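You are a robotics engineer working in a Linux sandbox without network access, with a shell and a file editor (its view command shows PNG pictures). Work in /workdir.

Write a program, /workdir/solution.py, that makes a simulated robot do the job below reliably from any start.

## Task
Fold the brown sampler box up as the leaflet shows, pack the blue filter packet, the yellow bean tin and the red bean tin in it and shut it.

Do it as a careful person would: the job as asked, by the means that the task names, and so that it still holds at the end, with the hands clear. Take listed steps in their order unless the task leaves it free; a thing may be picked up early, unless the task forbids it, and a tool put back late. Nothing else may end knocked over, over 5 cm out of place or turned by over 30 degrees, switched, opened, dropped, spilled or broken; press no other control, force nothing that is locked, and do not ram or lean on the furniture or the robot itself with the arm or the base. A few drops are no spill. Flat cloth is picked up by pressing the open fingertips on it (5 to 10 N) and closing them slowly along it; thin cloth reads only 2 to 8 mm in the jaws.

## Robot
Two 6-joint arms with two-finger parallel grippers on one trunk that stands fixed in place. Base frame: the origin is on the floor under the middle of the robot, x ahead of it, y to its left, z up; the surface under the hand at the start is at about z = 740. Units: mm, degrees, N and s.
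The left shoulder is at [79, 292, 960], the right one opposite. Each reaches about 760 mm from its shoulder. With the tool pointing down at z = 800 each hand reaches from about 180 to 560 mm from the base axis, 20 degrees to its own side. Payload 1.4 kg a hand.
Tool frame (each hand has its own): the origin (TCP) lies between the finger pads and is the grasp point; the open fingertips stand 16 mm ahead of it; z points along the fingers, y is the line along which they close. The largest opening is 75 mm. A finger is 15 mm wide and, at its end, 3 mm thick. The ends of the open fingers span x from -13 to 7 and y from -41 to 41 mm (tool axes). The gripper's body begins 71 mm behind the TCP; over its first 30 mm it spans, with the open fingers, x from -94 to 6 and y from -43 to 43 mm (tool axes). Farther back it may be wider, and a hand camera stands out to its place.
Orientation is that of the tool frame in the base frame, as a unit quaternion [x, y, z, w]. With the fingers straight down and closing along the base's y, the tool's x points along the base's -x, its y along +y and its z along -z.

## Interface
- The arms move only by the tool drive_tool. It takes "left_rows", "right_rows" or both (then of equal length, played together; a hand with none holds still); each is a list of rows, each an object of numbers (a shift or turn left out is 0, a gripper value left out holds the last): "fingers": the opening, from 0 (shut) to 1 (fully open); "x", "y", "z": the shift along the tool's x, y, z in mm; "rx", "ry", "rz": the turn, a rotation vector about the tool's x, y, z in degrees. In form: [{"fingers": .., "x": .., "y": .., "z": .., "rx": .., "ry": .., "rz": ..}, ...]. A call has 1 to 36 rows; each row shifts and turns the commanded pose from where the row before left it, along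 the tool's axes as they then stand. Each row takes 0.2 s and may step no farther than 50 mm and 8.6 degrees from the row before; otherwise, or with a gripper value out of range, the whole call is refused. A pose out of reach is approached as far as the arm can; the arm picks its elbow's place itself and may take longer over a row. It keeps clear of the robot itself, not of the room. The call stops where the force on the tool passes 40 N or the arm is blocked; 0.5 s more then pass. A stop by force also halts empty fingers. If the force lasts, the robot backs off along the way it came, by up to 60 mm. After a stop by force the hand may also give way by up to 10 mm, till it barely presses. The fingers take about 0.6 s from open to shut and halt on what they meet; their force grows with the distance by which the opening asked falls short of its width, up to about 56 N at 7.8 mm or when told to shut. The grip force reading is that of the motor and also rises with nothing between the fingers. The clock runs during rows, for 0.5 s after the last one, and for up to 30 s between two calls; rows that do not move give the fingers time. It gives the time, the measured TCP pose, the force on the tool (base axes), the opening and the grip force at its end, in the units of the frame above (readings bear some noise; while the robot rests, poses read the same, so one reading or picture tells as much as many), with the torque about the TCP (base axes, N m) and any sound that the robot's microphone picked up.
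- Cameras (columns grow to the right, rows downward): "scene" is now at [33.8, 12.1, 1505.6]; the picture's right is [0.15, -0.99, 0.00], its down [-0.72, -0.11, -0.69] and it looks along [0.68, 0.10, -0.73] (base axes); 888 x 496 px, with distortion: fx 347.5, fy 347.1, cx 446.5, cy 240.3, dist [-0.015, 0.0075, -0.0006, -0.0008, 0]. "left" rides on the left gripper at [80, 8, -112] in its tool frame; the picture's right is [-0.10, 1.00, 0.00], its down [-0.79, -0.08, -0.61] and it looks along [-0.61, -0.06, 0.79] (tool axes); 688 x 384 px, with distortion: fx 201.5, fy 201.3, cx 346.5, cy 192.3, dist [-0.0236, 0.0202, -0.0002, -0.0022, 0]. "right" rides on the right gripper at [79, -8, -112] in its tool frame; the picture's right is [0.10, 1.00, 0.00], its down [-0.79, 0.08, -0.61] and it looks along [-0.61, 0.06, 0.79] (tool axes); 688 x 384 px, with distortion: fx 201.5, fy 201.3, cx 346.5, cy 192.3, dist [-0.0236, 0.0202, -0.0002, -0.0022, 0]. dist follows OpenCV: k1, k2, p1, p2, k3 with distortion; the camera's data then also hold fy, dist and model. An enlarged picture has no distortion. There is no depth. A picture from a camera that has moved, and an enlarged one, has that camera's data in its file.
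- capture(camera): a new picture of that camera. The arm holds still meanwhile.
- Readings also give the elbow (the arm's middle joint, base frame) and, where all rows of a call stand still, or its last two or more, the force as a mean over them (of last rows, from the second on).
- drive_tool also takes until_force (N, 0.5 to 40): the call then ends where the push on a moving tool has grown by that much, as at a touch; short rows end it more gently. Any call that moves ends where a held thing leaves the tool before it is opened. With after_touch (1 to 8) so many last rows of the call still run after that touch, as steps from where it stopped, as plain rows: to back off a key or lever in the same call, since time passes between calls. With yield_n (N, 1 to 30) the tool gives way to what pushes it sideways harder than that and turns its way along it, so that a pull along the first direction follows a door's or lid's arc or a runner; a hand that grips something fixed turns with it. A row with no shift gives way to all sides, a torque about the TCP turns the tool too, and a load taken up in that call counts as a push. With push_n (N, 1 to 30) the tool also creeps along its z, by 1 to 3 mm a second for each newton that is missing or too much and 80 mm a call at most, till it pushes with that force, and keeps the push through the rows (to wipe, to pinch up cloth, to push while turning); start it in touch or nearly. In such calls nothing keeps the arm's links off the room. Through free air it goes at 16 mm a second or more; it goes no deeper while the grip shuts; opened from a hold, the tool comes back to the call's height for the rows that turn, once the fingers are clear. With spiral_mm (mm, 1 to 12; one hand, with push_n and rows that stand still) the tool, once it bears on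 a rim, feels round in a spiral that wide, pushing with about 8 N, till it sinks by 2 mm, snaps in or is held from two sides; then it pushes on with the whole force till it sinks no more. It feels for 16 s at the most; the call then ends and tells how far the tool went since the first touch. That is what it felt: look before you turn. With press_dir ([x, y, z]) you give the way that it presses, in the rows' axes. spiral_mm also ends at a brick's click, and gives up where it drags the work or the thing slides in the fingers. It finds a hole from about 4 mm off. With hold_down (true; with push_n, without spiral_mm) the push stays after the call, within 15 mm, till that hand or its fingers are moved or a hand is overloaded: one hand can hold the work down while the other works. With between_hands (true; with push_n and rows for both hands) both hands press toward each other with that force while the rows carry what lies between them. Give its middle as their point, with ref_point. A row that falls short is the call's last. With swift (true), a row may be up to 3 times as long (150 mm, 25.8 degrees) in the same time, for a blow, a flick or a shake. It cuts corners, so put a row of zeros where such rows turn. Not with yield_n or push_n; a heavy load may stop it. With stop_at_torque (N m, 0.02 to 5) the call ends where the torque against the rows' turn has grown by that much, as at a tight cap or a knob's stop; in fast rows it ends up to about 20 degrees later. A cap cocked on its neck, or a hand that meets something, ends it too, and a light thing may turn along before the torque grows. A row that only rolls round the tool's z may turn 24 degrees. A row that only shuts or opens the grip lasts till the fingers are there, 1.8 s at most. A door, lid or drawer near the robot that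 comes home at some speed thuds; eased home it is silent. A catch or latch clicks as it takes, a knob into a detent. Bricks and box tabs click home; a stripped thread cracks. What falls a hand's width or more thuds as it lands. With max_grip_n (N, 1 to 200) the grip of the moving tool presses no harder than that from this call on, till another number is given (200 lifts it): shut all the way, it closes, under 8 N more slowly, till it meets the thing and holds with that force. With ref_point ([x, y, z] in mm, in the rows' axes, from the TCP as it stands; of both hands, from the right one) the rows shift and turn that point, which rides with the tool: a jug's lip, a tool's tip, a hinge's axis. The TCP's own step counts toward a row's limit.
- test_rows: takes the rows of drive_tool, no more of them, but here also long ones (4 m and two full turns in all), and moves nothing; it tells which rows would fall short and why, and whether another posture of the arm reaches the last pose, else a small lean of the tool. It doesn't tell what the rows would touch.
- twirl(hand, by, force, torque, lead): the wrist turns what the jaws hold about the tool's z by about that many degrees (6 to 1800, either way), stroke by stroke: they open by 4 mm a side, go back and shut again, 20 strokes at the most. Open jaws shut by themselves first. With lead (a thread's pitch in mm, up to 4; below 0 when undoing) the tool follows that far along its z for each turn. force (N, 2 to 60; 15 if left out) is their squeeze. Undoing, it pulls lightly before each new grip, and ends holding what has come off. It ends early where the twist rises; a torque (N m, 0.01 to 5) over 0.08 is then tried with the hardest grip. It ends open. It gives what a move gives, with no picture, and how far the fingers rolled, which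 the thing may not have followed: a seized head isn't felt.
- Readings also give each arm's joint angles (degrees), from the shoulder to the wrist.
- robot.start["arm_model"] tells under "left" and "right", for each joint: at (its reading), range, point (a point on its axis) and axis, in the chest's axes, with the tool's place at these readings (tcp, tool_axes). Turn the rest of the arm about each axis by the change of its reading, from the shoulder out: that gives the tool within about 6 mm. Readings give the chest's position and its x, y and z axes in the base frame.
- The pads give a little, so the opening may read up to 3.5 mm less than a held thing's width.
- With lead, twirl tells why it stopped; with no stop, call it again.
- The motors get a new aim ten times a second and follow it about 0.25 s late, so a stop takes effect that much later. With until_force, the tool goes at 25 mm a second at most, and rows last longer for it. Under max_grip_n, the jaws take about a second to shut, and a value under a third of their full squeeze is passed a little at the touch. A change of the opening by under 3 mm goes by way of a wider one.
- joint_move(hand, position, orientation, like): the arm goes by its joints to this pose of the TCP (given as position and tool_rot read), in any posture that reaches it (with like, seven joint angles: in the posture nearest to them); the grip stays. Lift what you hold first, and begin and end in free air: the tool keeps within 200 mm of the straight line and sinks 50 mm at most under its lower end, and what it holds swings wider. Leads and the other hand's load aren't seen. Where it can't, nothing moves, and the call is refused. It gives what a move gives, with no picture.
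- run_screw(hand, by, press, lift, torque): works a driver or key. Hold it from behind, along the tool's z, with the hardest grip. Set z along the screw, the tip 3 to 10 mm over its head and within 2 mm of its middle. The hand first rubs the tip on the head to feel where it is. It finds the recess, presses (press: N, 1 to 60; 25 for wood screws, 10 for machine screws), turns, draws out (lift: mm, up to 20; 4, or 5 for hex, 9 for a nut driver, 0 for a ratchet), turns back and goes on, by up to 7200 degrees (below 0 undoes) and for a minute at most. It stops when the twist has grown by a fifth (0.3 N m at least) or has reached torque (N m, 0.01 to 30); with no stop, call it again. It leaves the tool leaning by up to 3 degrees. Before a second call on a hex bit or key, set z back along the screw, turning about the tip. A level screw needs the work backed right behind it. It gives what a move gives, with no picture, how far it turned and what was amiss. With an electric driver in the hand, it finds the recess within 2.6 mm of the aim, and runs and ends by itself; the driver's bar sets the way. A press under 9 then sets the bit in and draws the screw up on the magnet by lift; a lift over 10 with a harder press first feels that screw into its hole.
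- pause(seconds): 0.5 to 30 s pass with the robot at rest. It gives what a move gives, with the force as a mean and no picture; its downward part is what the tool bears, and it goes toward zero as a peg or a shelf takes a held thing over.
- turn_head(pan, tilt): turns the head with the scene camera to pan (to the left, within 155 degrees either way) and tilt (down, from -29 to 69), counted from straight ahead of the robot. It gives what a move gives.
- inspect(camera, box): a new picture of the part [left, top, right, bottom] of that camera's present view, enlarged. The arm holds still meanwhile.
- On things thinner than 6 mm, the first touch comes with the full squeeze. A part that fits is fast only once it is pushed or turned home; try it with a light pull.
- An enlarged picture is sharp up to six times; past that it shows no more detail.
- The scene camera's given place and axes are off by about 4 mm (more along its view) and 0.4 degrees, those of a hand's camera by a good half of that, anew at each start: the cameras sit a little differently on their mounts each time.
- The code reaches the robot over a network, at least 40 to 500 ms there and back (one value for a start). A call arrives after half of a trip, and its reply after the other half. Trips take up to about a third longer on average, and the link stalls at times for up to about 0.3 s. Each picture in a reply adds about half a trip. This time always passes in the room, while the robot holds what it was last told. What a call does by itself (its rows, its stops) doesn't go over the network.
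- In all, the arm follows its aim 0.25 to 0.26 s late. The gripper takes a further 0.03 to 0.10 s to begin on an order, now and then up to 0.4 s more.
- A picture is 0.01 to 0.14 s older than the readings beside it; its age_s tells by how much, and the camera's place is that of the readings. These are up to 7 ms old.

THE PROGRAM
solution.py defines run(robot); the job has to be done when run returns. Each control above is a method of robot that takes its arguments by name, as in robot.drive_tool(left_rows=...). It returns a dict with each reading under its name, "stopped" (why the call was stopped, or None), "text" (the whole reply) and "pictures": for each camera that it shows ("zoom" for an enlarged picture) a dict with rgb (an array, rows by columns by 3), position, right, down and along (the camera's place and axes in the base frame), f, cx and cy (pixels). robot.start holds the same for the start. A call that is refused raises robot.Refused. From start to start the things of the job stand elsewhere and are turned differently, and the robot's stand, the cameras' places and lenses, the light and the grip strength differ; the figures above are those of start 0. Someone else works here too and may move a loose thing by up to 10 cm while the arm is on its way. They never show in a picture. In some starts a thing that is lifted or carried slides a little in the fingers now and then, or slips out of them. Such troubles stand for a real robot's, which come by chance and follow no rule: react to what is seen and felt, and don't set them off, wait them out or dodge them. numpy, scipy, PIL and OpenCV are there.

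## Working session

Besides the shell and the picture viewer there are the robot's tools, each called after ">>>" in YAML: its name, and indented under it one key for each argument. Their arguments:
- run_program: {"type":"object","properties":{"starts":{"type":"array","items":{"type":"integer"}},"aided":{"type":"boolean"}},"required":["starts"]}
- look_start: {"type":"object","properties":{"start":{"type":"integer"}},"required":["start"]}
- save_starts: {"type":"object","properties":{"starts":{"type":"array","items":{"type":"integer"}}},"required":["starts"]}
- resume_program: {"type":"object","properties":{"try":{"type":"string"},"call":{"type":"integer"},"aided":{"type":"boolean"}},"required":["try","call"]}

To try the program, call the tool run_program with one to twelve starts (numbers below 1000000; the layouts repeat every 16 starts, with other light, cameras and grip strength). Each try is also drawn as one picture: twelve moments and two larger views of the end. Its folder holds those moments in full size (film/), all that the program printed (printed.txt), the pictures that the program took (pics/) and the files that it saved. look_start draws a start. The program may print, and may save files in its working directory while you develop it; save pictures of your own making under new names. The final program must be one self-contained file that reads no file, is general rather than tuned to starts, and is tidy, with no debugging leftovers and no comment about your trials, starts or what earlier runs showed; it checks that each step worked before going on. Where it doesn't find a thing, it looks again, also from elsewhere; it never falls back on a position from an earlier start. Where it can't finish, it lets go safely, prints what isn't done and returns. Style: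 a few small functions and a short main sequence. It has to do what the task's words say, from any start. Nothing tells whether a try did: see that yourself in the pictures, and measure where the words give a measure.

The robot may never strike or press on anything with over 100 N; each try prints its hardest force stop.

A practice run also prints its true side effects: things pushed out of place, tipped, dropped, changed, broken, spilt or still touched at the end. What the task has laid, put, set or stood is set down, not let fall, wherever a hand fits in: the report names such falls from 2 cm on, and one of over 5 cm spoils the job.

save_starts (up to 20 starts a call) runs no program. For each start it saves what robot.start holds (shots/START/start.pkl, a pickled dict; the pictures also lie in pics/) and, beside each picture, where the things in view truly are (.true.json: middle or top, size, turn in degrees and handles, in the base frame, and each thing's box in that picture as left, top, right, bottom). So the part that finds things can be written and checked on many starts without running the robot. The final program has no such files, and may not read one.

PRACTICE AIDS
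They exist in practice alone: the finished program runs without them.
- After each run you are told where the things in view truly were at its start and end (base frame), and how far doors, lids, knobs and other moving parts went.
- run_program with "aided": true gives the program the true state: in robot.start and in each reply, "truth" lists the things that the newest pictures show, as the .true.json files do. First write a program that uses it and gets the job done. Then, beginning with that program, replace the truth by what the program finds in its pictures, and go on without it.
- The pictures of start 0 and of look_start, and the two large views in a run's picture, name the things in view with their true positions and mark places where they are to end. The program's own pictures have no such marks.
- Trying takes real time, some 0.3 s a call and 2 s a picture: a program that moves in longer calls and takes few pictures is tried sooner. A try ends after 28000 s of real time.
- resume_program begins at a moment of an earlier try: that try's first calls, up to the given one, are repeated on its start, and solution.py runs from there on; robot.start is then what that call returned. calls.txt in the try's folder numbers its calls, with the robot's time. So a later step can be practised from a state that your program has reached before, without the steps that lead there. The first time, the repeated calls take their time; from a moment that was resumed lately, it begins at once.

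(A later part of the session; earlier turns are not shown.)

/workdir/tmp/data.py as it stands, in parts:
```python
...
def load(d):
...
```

```bash
cd /workdir; grep -n -B5 -A1 "TROUBLE.*force on too" runs/053_start25/log.txt | grep -v "^--" | cut -c1-210 | sed -n 1,14p; echo; grep -B5 -A1 "TROUBLE.*force on too" runs/053_start25/log.txt | tail -14 | cut -c1-210; echo; grep -B4 -m2 "TROUBLE" runs/053_start20/log.txt | tail -5 | cut -c1-210; grep -E "STEP|SEE" runs/053_start25/log.txt | grep -A9 -m1 "STEP lifting the inner" | cut -c1-150
```

```text
166    .clamp:16 r tip [-91.9 -55.3  30.7] e [ 0.6 -0.3  1.3] 0.2 F [ 0 -1  2] w 36.0 g 0.0
167    .clamp:17 r tip [-92.8 -55.2  29.7] e [-0.3 -0.2  0.3] 0.3 F [-2 -2  0] w 0.3 g 0.1
168    .clamp:19 r tip [-87.2 -54.2  33.4] e [-0.7  0.8 -0. ] 0.5 F [3 2 0] w 0.3 g 0.1
169    .clamp:20 r tip [-87.8 -54.7  33.2] e [-1.3  0.3 -0.2] 0.4 F [ 2  2 -2] w 0.3 g 0.0
169 TROUBLE the near wall is not in the fingers
312 STEP lifting the inner wall 0 t 503 real 955 cpu 28
325   SEE nw=94 fw=94 nfe=-41 ffe=-38 nbe=-41 fbe=-36 | [392.9 -95.9] -7 moved [-0.3  3.3 -0.1]
325 STEP lifting the inner wall 1 t 523 real 989 cpu 28
338   SEE nw=94 fw=94 nfe=-41 ffe=-38 nbe=-41 fbe=-36 T=3 | [392.7 -94.5] -7 moved [-0.6  1.5  0.2]
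338 STEP lifting the inner wall 2 t 542 real 1020 cpu 28
351   SEE nw=94 fw=94 nfe=-41 ffe=-38 nbe=-41 fbe=-36 T=4 I=6 | [392.3 -92.9] -7 moved [-0.6  1.5 -0.1]
351 STEP lifting the inner wall 3 t 562 real 1050 cpu 29
364   SEE nw=94 fw=94 nfe=-41 ffe=-38 nbe=-41 fbe=-36 T=5 I=12 | [392.  -94.4] -7 moved [-0.1 -1.4  0. ]
364 STEP folding the far front ear 0 t 582 real 1080 cpu 29
382   SEE nw=94 fw=92 nfe=-41 ffe=86 nbe=-41 fbe=-36 T=5 I=17 | [392.  -94.1] -6 moved [-0.  -0.  -0.1]
```

```bash
cd /workdir; for s in 25 17; do grep -E "STEP|SEE|TROUBLE" runs/053_start$s/log.txt | sed -n '/STEP folding the near wall 0/,/STEP lifting the inner wall 1/p' | grep -v "STEP lift" | cut -c1-110; echo; done; grep -B4 "TROUBLE.*force on too" runs/053_start25/log.txt | cut -c1-170 | head -12;  grep -B4 "TROUBLE.*force on too" runs/053_start20/log.txt | cut -c1-170 | head -5
```

```text
173 STEP folding the near wall 0 t 252 real 506 cpu 24
181   SEE nw=85 fw=1 | [405.8 -98. ] -5 moved [ 3.4  0.3 -0.7]
196   SEE nw=85 fw=1 nbe=-25 | [ 406. -100.] -4 moved [ 0.4 -2.   0.7]
196 STEP folding the near wall 1 t 301 real 596 cpu 25
204   SEE nw=90 fw=1 nfe=-25 nbe=-25 | [405.  -99.8] -4 moved [-0.9 -0.  -0.4]
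220   SEE nw=90 fw=1 nfe=-25 nbe=-42 | [ 404.9 -100.4] -4 moved [-0.1 -0.7  0. ]
220 STEP folding the far wall 0 t 350 real 677 cpu 25
232 TROUBLE stopped in row 1 (right hand): the force on the tool passed its limit at 40 N (the readings are fr
237   SEE nw=95 fw=1 nfe=-25 nbe=-42 | [ 402.9 -100.4] -4 moved [ 0.  0. -0.]
253   SEE nw=95 fw=16 nfe=-25 nbe=-42 | [ 397.9 -100.4] -4 moved [-5.3 -0.6  0.1]
268   SEE nw=95 fw=29 nfe=-25 nbe=-42 | [ 397.3 -100.6] -4 moved [-0.2 -0.3  0.1]
276   SEE nw=95 fw=86 nfe=-25 nbe=-42 | [393.6 -98.8] -5 moved [-3.9  1.4 -0.5]
290   SEE nw=95 fw=86 nfe=-25 nbe=-42 fbe=-13 | [391.9 -99.1] -6 moved [-1.7 -0.5 -1.1]
290 STEP folding the far wall 1 t 459 real 863 cpu 27
298   SEE nw=94 fw=90 nfe=-25 ffe=-13 nbe=-42 fbe=-13 | [393.  -98.9] -6 moved [ 1.1  0.  -0.5]
312   SEE nw=94 fw=90 nfe=-25 ffe=-13 nbe=-41 fbe=-36 | [392.5 -99.4] -6 moved [-0.4 -0.5 -0.1]
325   SEE nw=94 fw=94 nfe=-41 ffe=-38 nbe=-41 fbe=-36 | [392.9 -95.9] -7 moved [-0.3  3.3 -0.1]

141 STEP folding the near wall 0 t 234 real 439 cpu 22
149   SEE nw=85 fw=1 | [431.2 -96.7] -1 moved [2.4 0.6 0. ]
166   SEE nw=85 fw=1 nbe=-13 | [440.8 -97.8] 0 moved [ 9.7 -1.   0.8]
166 STEP folding the near wall 1 t 290 real 545 cpu 23
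174   SEE nw=90 fw=1 nfe=-13 nbe=-13 | [439.3 -97.5] 0 moved [-1.6  0.2  0.2]
191   SEE nw=90 fw=1 nfe=-13 nbe=-43 | [439.7 -98.5] 0 moved [ 0.5 -0.9  0.1]
191 STEP folding the far wall 0 t 344 real 637 cpu 23
205   SEE nw=96 nfe=-13 nbe=-43 | [436.  -98.8] 0 moved [-3.6 -0.7 -0.3]
219   SEE nw=95 fw=16 nfe=-13 nbe=-43 | [430.5 -98.8] 0 moved [-5.7 -0.1  0.2]
233   SEE nw=95 fw=27 nfe=-13 nbe=-43 | [423.7 -98.5] -0 moved [-6.7  0.3 -0.3]
241   SEE nw=95 fw=86 nfe=-13 nbe=-43 | [420.  -96.1] -0 moved [-3.6  2.   0. ]
255   SEE nw=95 fw=86 nfe=-13 nbe=-43 | [417.9 -96.5] -1 moved [-2.1 -0.4 -0.9]
255 STEP folding the far wall 1 t 462 real 819 cpu 25
263   SEE nw=95 fw=90 nfe=-43 ffe=-37 nbe=-43 fbe=-36 | [418.4 -97.1] -1 moved [ 0.6 -0.7 -0.1]
278   SEE nw=95 fw=90 nfe=-43 ffe=-37 nbe=-43 fbe=-37 | [417.4 -97.5] -1 moved [-1.  -0.4 -0. ]
291   SEE nw=94 fw=95 nfe=-43 ffe=-40 nbe=-43 fbe=-37 | [417.1 -95.8] -1 moved [-0.3  1.7 -0.2]
```

```bash
cd /workdir; python3 - <<'E'
import pickle,itertools
res=pickle.load(open("tmp/res.pkl","rb"))
for d,g in itertools.groupby([o for o in res if o["d"][7]=="3" and o["what"] in("fold","turn_ear")],key=lambda o:o["d"]):
    print(d[-2:]," | ".join(o["names"][0][0]+o["names"][0].split()[1][:2]+" "+"/".join("%.0f"%o["est"][k] for k in o["names"]) for o in g))
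E
grep -B4 "TROUBLE stopped.*right hand" runs/053_start25/log.txt | cut -c1-170 | head -12;  grep -B4 "TROUBLE stopped" runs/053_start20/log.txt | cut -c1-170 | head -5
```

```text
16 nwa 94/-38/-40 | nwa 95/-41/-44 | fwa 92/-27/-28 | fwa 96/-39/-38 | fwa 93/88 | nwa 95/-9 | nwa 91/80
17 nwa 87/-12/-13 | nwa 95/-42/-45 | fwa 95/-37/-36 | fwa 96/-39/-37 | fwa 93/87 | nwa 96/-10 | nwa 91/87 | nwa 88/85 | fwa 92/94 | nwi 88 | fwi 96 | fwi 101 | lfl 84
18 nwa 86/-12/-12 | nwa 96/-44/-43 | fwa 85/-4/-6 | fwa 93/-31/-33 | fwa 92/87 | nwa 91/88
20 nwa 45/-1/2 | nwa 86/-12/-12
21 nwa 90/-26/-27 | nwa 95/-42/-43 | fwa 54/4/3 | fwa 88/-12/-13 | fwa 88/86 | nwa 91/87
22 nwa 94/-40/-39 | nwa 95/-43/-42 | fwa 94/-37/-37 | fwa 95/-40/-38 | fwa 92/87 | nwa 95/-13 | nwa 91/88
24 nwa 88/-16/-17 | nwa 95/-42/-44 | fwa 88/-12/-12 | fwa 87/87 | nwa 75/-23 | nwa 89/80
25 nwa 90/-24/-25 | nwa 95/-40/-42 | fwa 88/-12/-12 | fwa 95/-38/-36 | fwa 92/85 | nwa 91/86 | nwa 90/88 | fwa 91/93 | nwi 91 | fwi 91 | lfl 77
29 nwa 92/-34/-34 | nwa 95/-42/-42 | fwa 92/-29/-30 | fwa 96/-40/-38 | fwa 92/88 | nwa 91/86 | nwa 89/77 | nwa 89/84 | fwa 91/93 | nwi 91 | fwi 92 | lfl 78
30 nwa 86/-12/-12 | nwa 94/-40/-40 | fwa 87/-10/-10 | fwa 94/-37/-37 | fwa 92/88 | nwa 91/87
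31 nwa 94/-41/-42 | nwa 95/-44/-44 | fwa 93/-33/-34 | fwa 95/-39/-38 | fwa 92/87 | nwa 95/-10 | nwa 88/88 | nwa 88/88 | fwa 91/93 | nwi 88 | fwi 93 | lfl 83
142    .pinch:15 r tip [-108.    57.5    1.5] e [-2.4  2.5  1.4] 0.8 F [-1  2 22] w 62.9 g 9.0
143    .pinch:25 r tip [-98.9  56.   13.5] e [-0.2  1.  -6. ] 0.7 F [-1  0 15] w 49.4 g 0.1
144   TEXT ['stopped in row 1 (right hand): the force on the tool passed its limit at 40 N (the readings are from after the stop); the commanded pose is now the measured 
144    .pinch:29 r tip [-105.6   53.7   15.4] e [0. 0. 0.] 0.0 F [-3 -6  1] w 47.3 g 0.2
144 TROUBLE stopped in row 1 (right hand): the force on the tool passed its limit at 40 N (the readings are from after the stop); the commanded pose is now the me
--
230    .pinch:15 r tip [108.6 -60.4  -2.9] e [-0.4 -0.4  0.6] 0.1 F [-1  0 22] w 69.7 g 10.8
231    .pinch:25 r tip [100.2 -61.4  16.2] e [-1.6 -1.4  0.4] 0.7 F [-2  0 23] w 62.4 g 4.4
232   TEXT ['stopped in row 1 (right hand): the force on the tool passed its limit at 40 N (the readings are from after the stop); the commanded pose is now the measured 
232    .pinch:29 r tip [104.1 -63.6  16. ] e [0. 0. 0.] 0.0 F [-2 -2  2] w 60.0 g 0.1
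232 TROUBLE stopped in row 1 (right hand): the force on the tool passed its limit at 40 N (the readings are from after the stop); the commanded pose is now the me
--
205    .pinch:14 r tip [110.8 -59.9  -4.4] e [1.8 0.1 3.1] 0.2 F [1 0 0] w 74.7 g 0.0
206    .pinch:14 r tip [115.2 -57.4  -1.2] e [6.2 2.6 8.4] 1.5 F [-6 -2  8] w 74.6 g 0.1
207   TEXT ['stopped in row 4 (right hand): the force on the tool passed its limit at 46 N (the readings are from after the stop); the commanded pose is now the measured 
207    .pinch:14 r tip [126.7 -54.3  12.1] e [0. 0. 0.] 0.0 F [-8 -1  3] w 74.7 g 0.0
207 TROUBLE stopped in row 4 (right hand): the force on the tool passed its limit at 46 N (the readings are from after the stop); the commanded pose is now the me
```

```bash
cd /workdir; sed -n '/STEP folding the near wing 0/,/STEP folding the far wing 0/p' runs/053_start25/log.txt | grep -v "TROUBLE\|GOODS\|travel\|park\|back_off" | cut -c1-140 | head -42
```

```text
542 STEP folding the near wing 0 t 846 real 1641 cpu 34
542 STEP lifting the near wing 0 t 846 real 1641 cpu 34
545    .pinch:13 r tip [ -97.6 -266.     9.4] e [-1.4 -1.   1. ] 0.4 F [0 1 2] w 74.8 g 0.0
546    .pinch:14 r tip [ -97.6 -265.6   -0.5] e [-1.3 -0.6  1.1] 0.1 F [0 0 1] w 74.8 g 0.0
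547    .pinch:14 r tip [ -97.4 -265.5   -1.3] e [-1.1 -0.5  2.3] 0.3 F [-2  0 10] w 74.8 g 0.0
548    .pinch:14 r tip [ -97.  -266.    -1.2] e [-0.8 -1.   0.1] 0.5 F [ 2 -2 22] w 74.3 g 0.1
549   TEXT ['stopped in row 1 (right hand): the force on the tool passed its limit at 40 N (the readings are from after the stop); the comma
549    .pinch:15 r tip [ -98.2 -265.1   -1.3] e [0. 0. 0.] 0.0 F [-1 -1  6] w 71.5 g 0.0
554   SEE nw=91 fw=91 nfe=90 ffe=90 nbe=86 fbe=94 F=90 T=82 I=99 | [391.1  29.1] 2 moved [ 0.  0. -0.]
554 STEP lifting the near wing 1 t 857 real 1662 cpu 35
557    .pinch:13 r tip [ -96.5 -264.6    9.8] e [-0.2  0.4  1.4] 0.2 F [1 0 3] w 75.0 g 0.0
558    .pinch:14 r tip [ -96.6 -264.1   -0.7] e [-0.4  0.9  0.9] 0.3 F [0 0 2] w 75.0 g 0.1
559    .pinch:14 r tip [ -96.8 -264.    -1.6] e [-0.6  1.   1.9] 0.4 F [-2  0  9] w 75.0 g 0.0
560    .pinch:14 r tip [ -97.4 -265.2   -1.5] e [-1.1 -0.2  0.1] 0.5 F [ 1 -1 20] w 74.7 g 0.1
561   TEXT ['stopped in row 1 (right hand): the force on the tool passed its limit at 40 N (the readings are from after the stop); the comma
561    .pinch:15 r tip [ -97.4 -263.6   -1.3] e [0. 0. 0.] 0.0 F [-1 -2  5] w 68.9 g 0.0
566   SEE nw=91 fw=91 nfe=90 ffe=90 nbe=86 fbe=94 F=90 T=82 I=99 | [390.1  28.5] 1 moved [-0.  0.  0.]
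566 STEP lifting the near wing 2 t 870 real 1684 cpu 35
569    .pinch:13 r tip [ -96.4 -263.5   10.1] e [-0.2  1.5  1.7] 0.3 F [0 0 2] w 75.0 g 0.1
570    .pinch:14 r tip [ -95.8 -263.9   -0.2] e [0.4 1.1 1.3] 0.3 F [0 0 1] w 75.0 g 0.1
571    .pinch:14 r tip [ -96.  -264.1   -1.3] e [0.2 0.9 2.3] 0.2 F [-1 -1  8] w 75.0 g 0.0
572    .pinch:14 r tip [ -96.1 -265.5   -1.2] e [ 0.1 -0.5  0.1] 0.4 F [ 4  1 19] w 74.6 g 0.0
573    .pinch:15 r tip [ -96.9 -265.1   -0.9] e [-0.6 -0.1  0.3] 0.3 F [ 1  1 21] w 67.9 g 9.1
574    .pinch:25 r tip [ -84.9 -266.    11.7] e [ 4.4 -1.  -5.2] 1.3 F [ 3  0 14] w 49.3 g 0.1
575    .pinch:29 r tip [ -86.4 -264.9   70.2] e [-0.5  0.1 -0.3] 0.3 F [ 3  0 -1] w 74.7 g 0.1
578   SEE nw=91 fw=91 nfe=90 ffe=90 nbe=86 fbe=94 F=90 T=82 I=99 | [388.1  27.3] 1 moved [-1.6 -1.4 -0.6]
578 STEP lifting the near wing 3 t 888 real 1712 cpu 36
581    .pinch:13 r tip [ -96.6 -264.3    9.7] e [-0.4  0.7  1.2] 0.4 F [0 0 1] w 74.7 g 0.0
582    .pinch:14 r tip [ -97.6 -263.7   -0.1] e [-1.4  1.3  1.5] 0.4 F [0 0 1] w 74.7 g 0.0
583    .pinch:14 r tip [ -97.2 -264.    -1.2] e [-0.9  1.   2.4] 0.4 F [-2 -1  9] w 74.7 g 0.1
584    .pinch:14 r tip [ -96.8 -264.5   -0.9] e [-0.6  0.5  0.2] 0.2 F [ 2 -2 19] w 74.4 g 0.1
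585    .pinch:15 r tip [ -97.8 -264.2   -0.6] e [-1.5  0.8  0.5] 0.2 F [-2 -1 24] w 66.1 g 11.0
586    .pinch:25 r tip [ -86.  -266.1   10.8] e [ 4.6 -1.1 -5.9] 1.3 F [ 1  1 15] w 45.7 g 0.0
587    .pinch:29 r tip [ -87.2 -264.9   69.5] e [ 0.5  0.1 -1.2] 0.5 F [ 2 -1  0] w 74.4 g 0.0
590   SEE nw=91 fw=91 nfe=90 ffe=90 nbe=86 fbe=94 F=90 T=82 I=99 | [385.3  26.4] 0 moved [-2.5 -1.2 -0.6]
590 STEP lifting the near wing 4 t 907 real 1742 cpu 36
593    .pinch:13 r tip [ -97.6 -264.3    8.7] e [-1.4  0.7  0.2] 0.2 F [1 1 0] w 74.4 g 0.1
594    .pinch:14 r tip [ -97.2 -264.9   -0.9] e [-1.   0.1  0.7] 0.2 F [0 1 2] w 74.4 g 0.1
595    .pinch:14 r tip [ -96.9 -264.8   -0.9] e [-0.7  0.2  2.7] 0.3 F [-1 -1 12] w 74.3 g 0.0
596    .pinch:14 r tip [ -97.4 -265.6   -1.3] e [-1.2 -0.6 -0.4] 0.2 F [ 4  1 19] w 74.4 g 0.2
597    .pinch:15 r tip [ -97.6 -265.    -0.8] e [-1.3  0.   0.1] 0.3 F [-4 -2 24] w 65.9 g 11.5
598    .pinch:25 r tip [ -85.4 -266.     9.8] e [ 5.  -1.  -6.6] 1.8 F [ 0 -1 14] w 42.6 g 0.1
```

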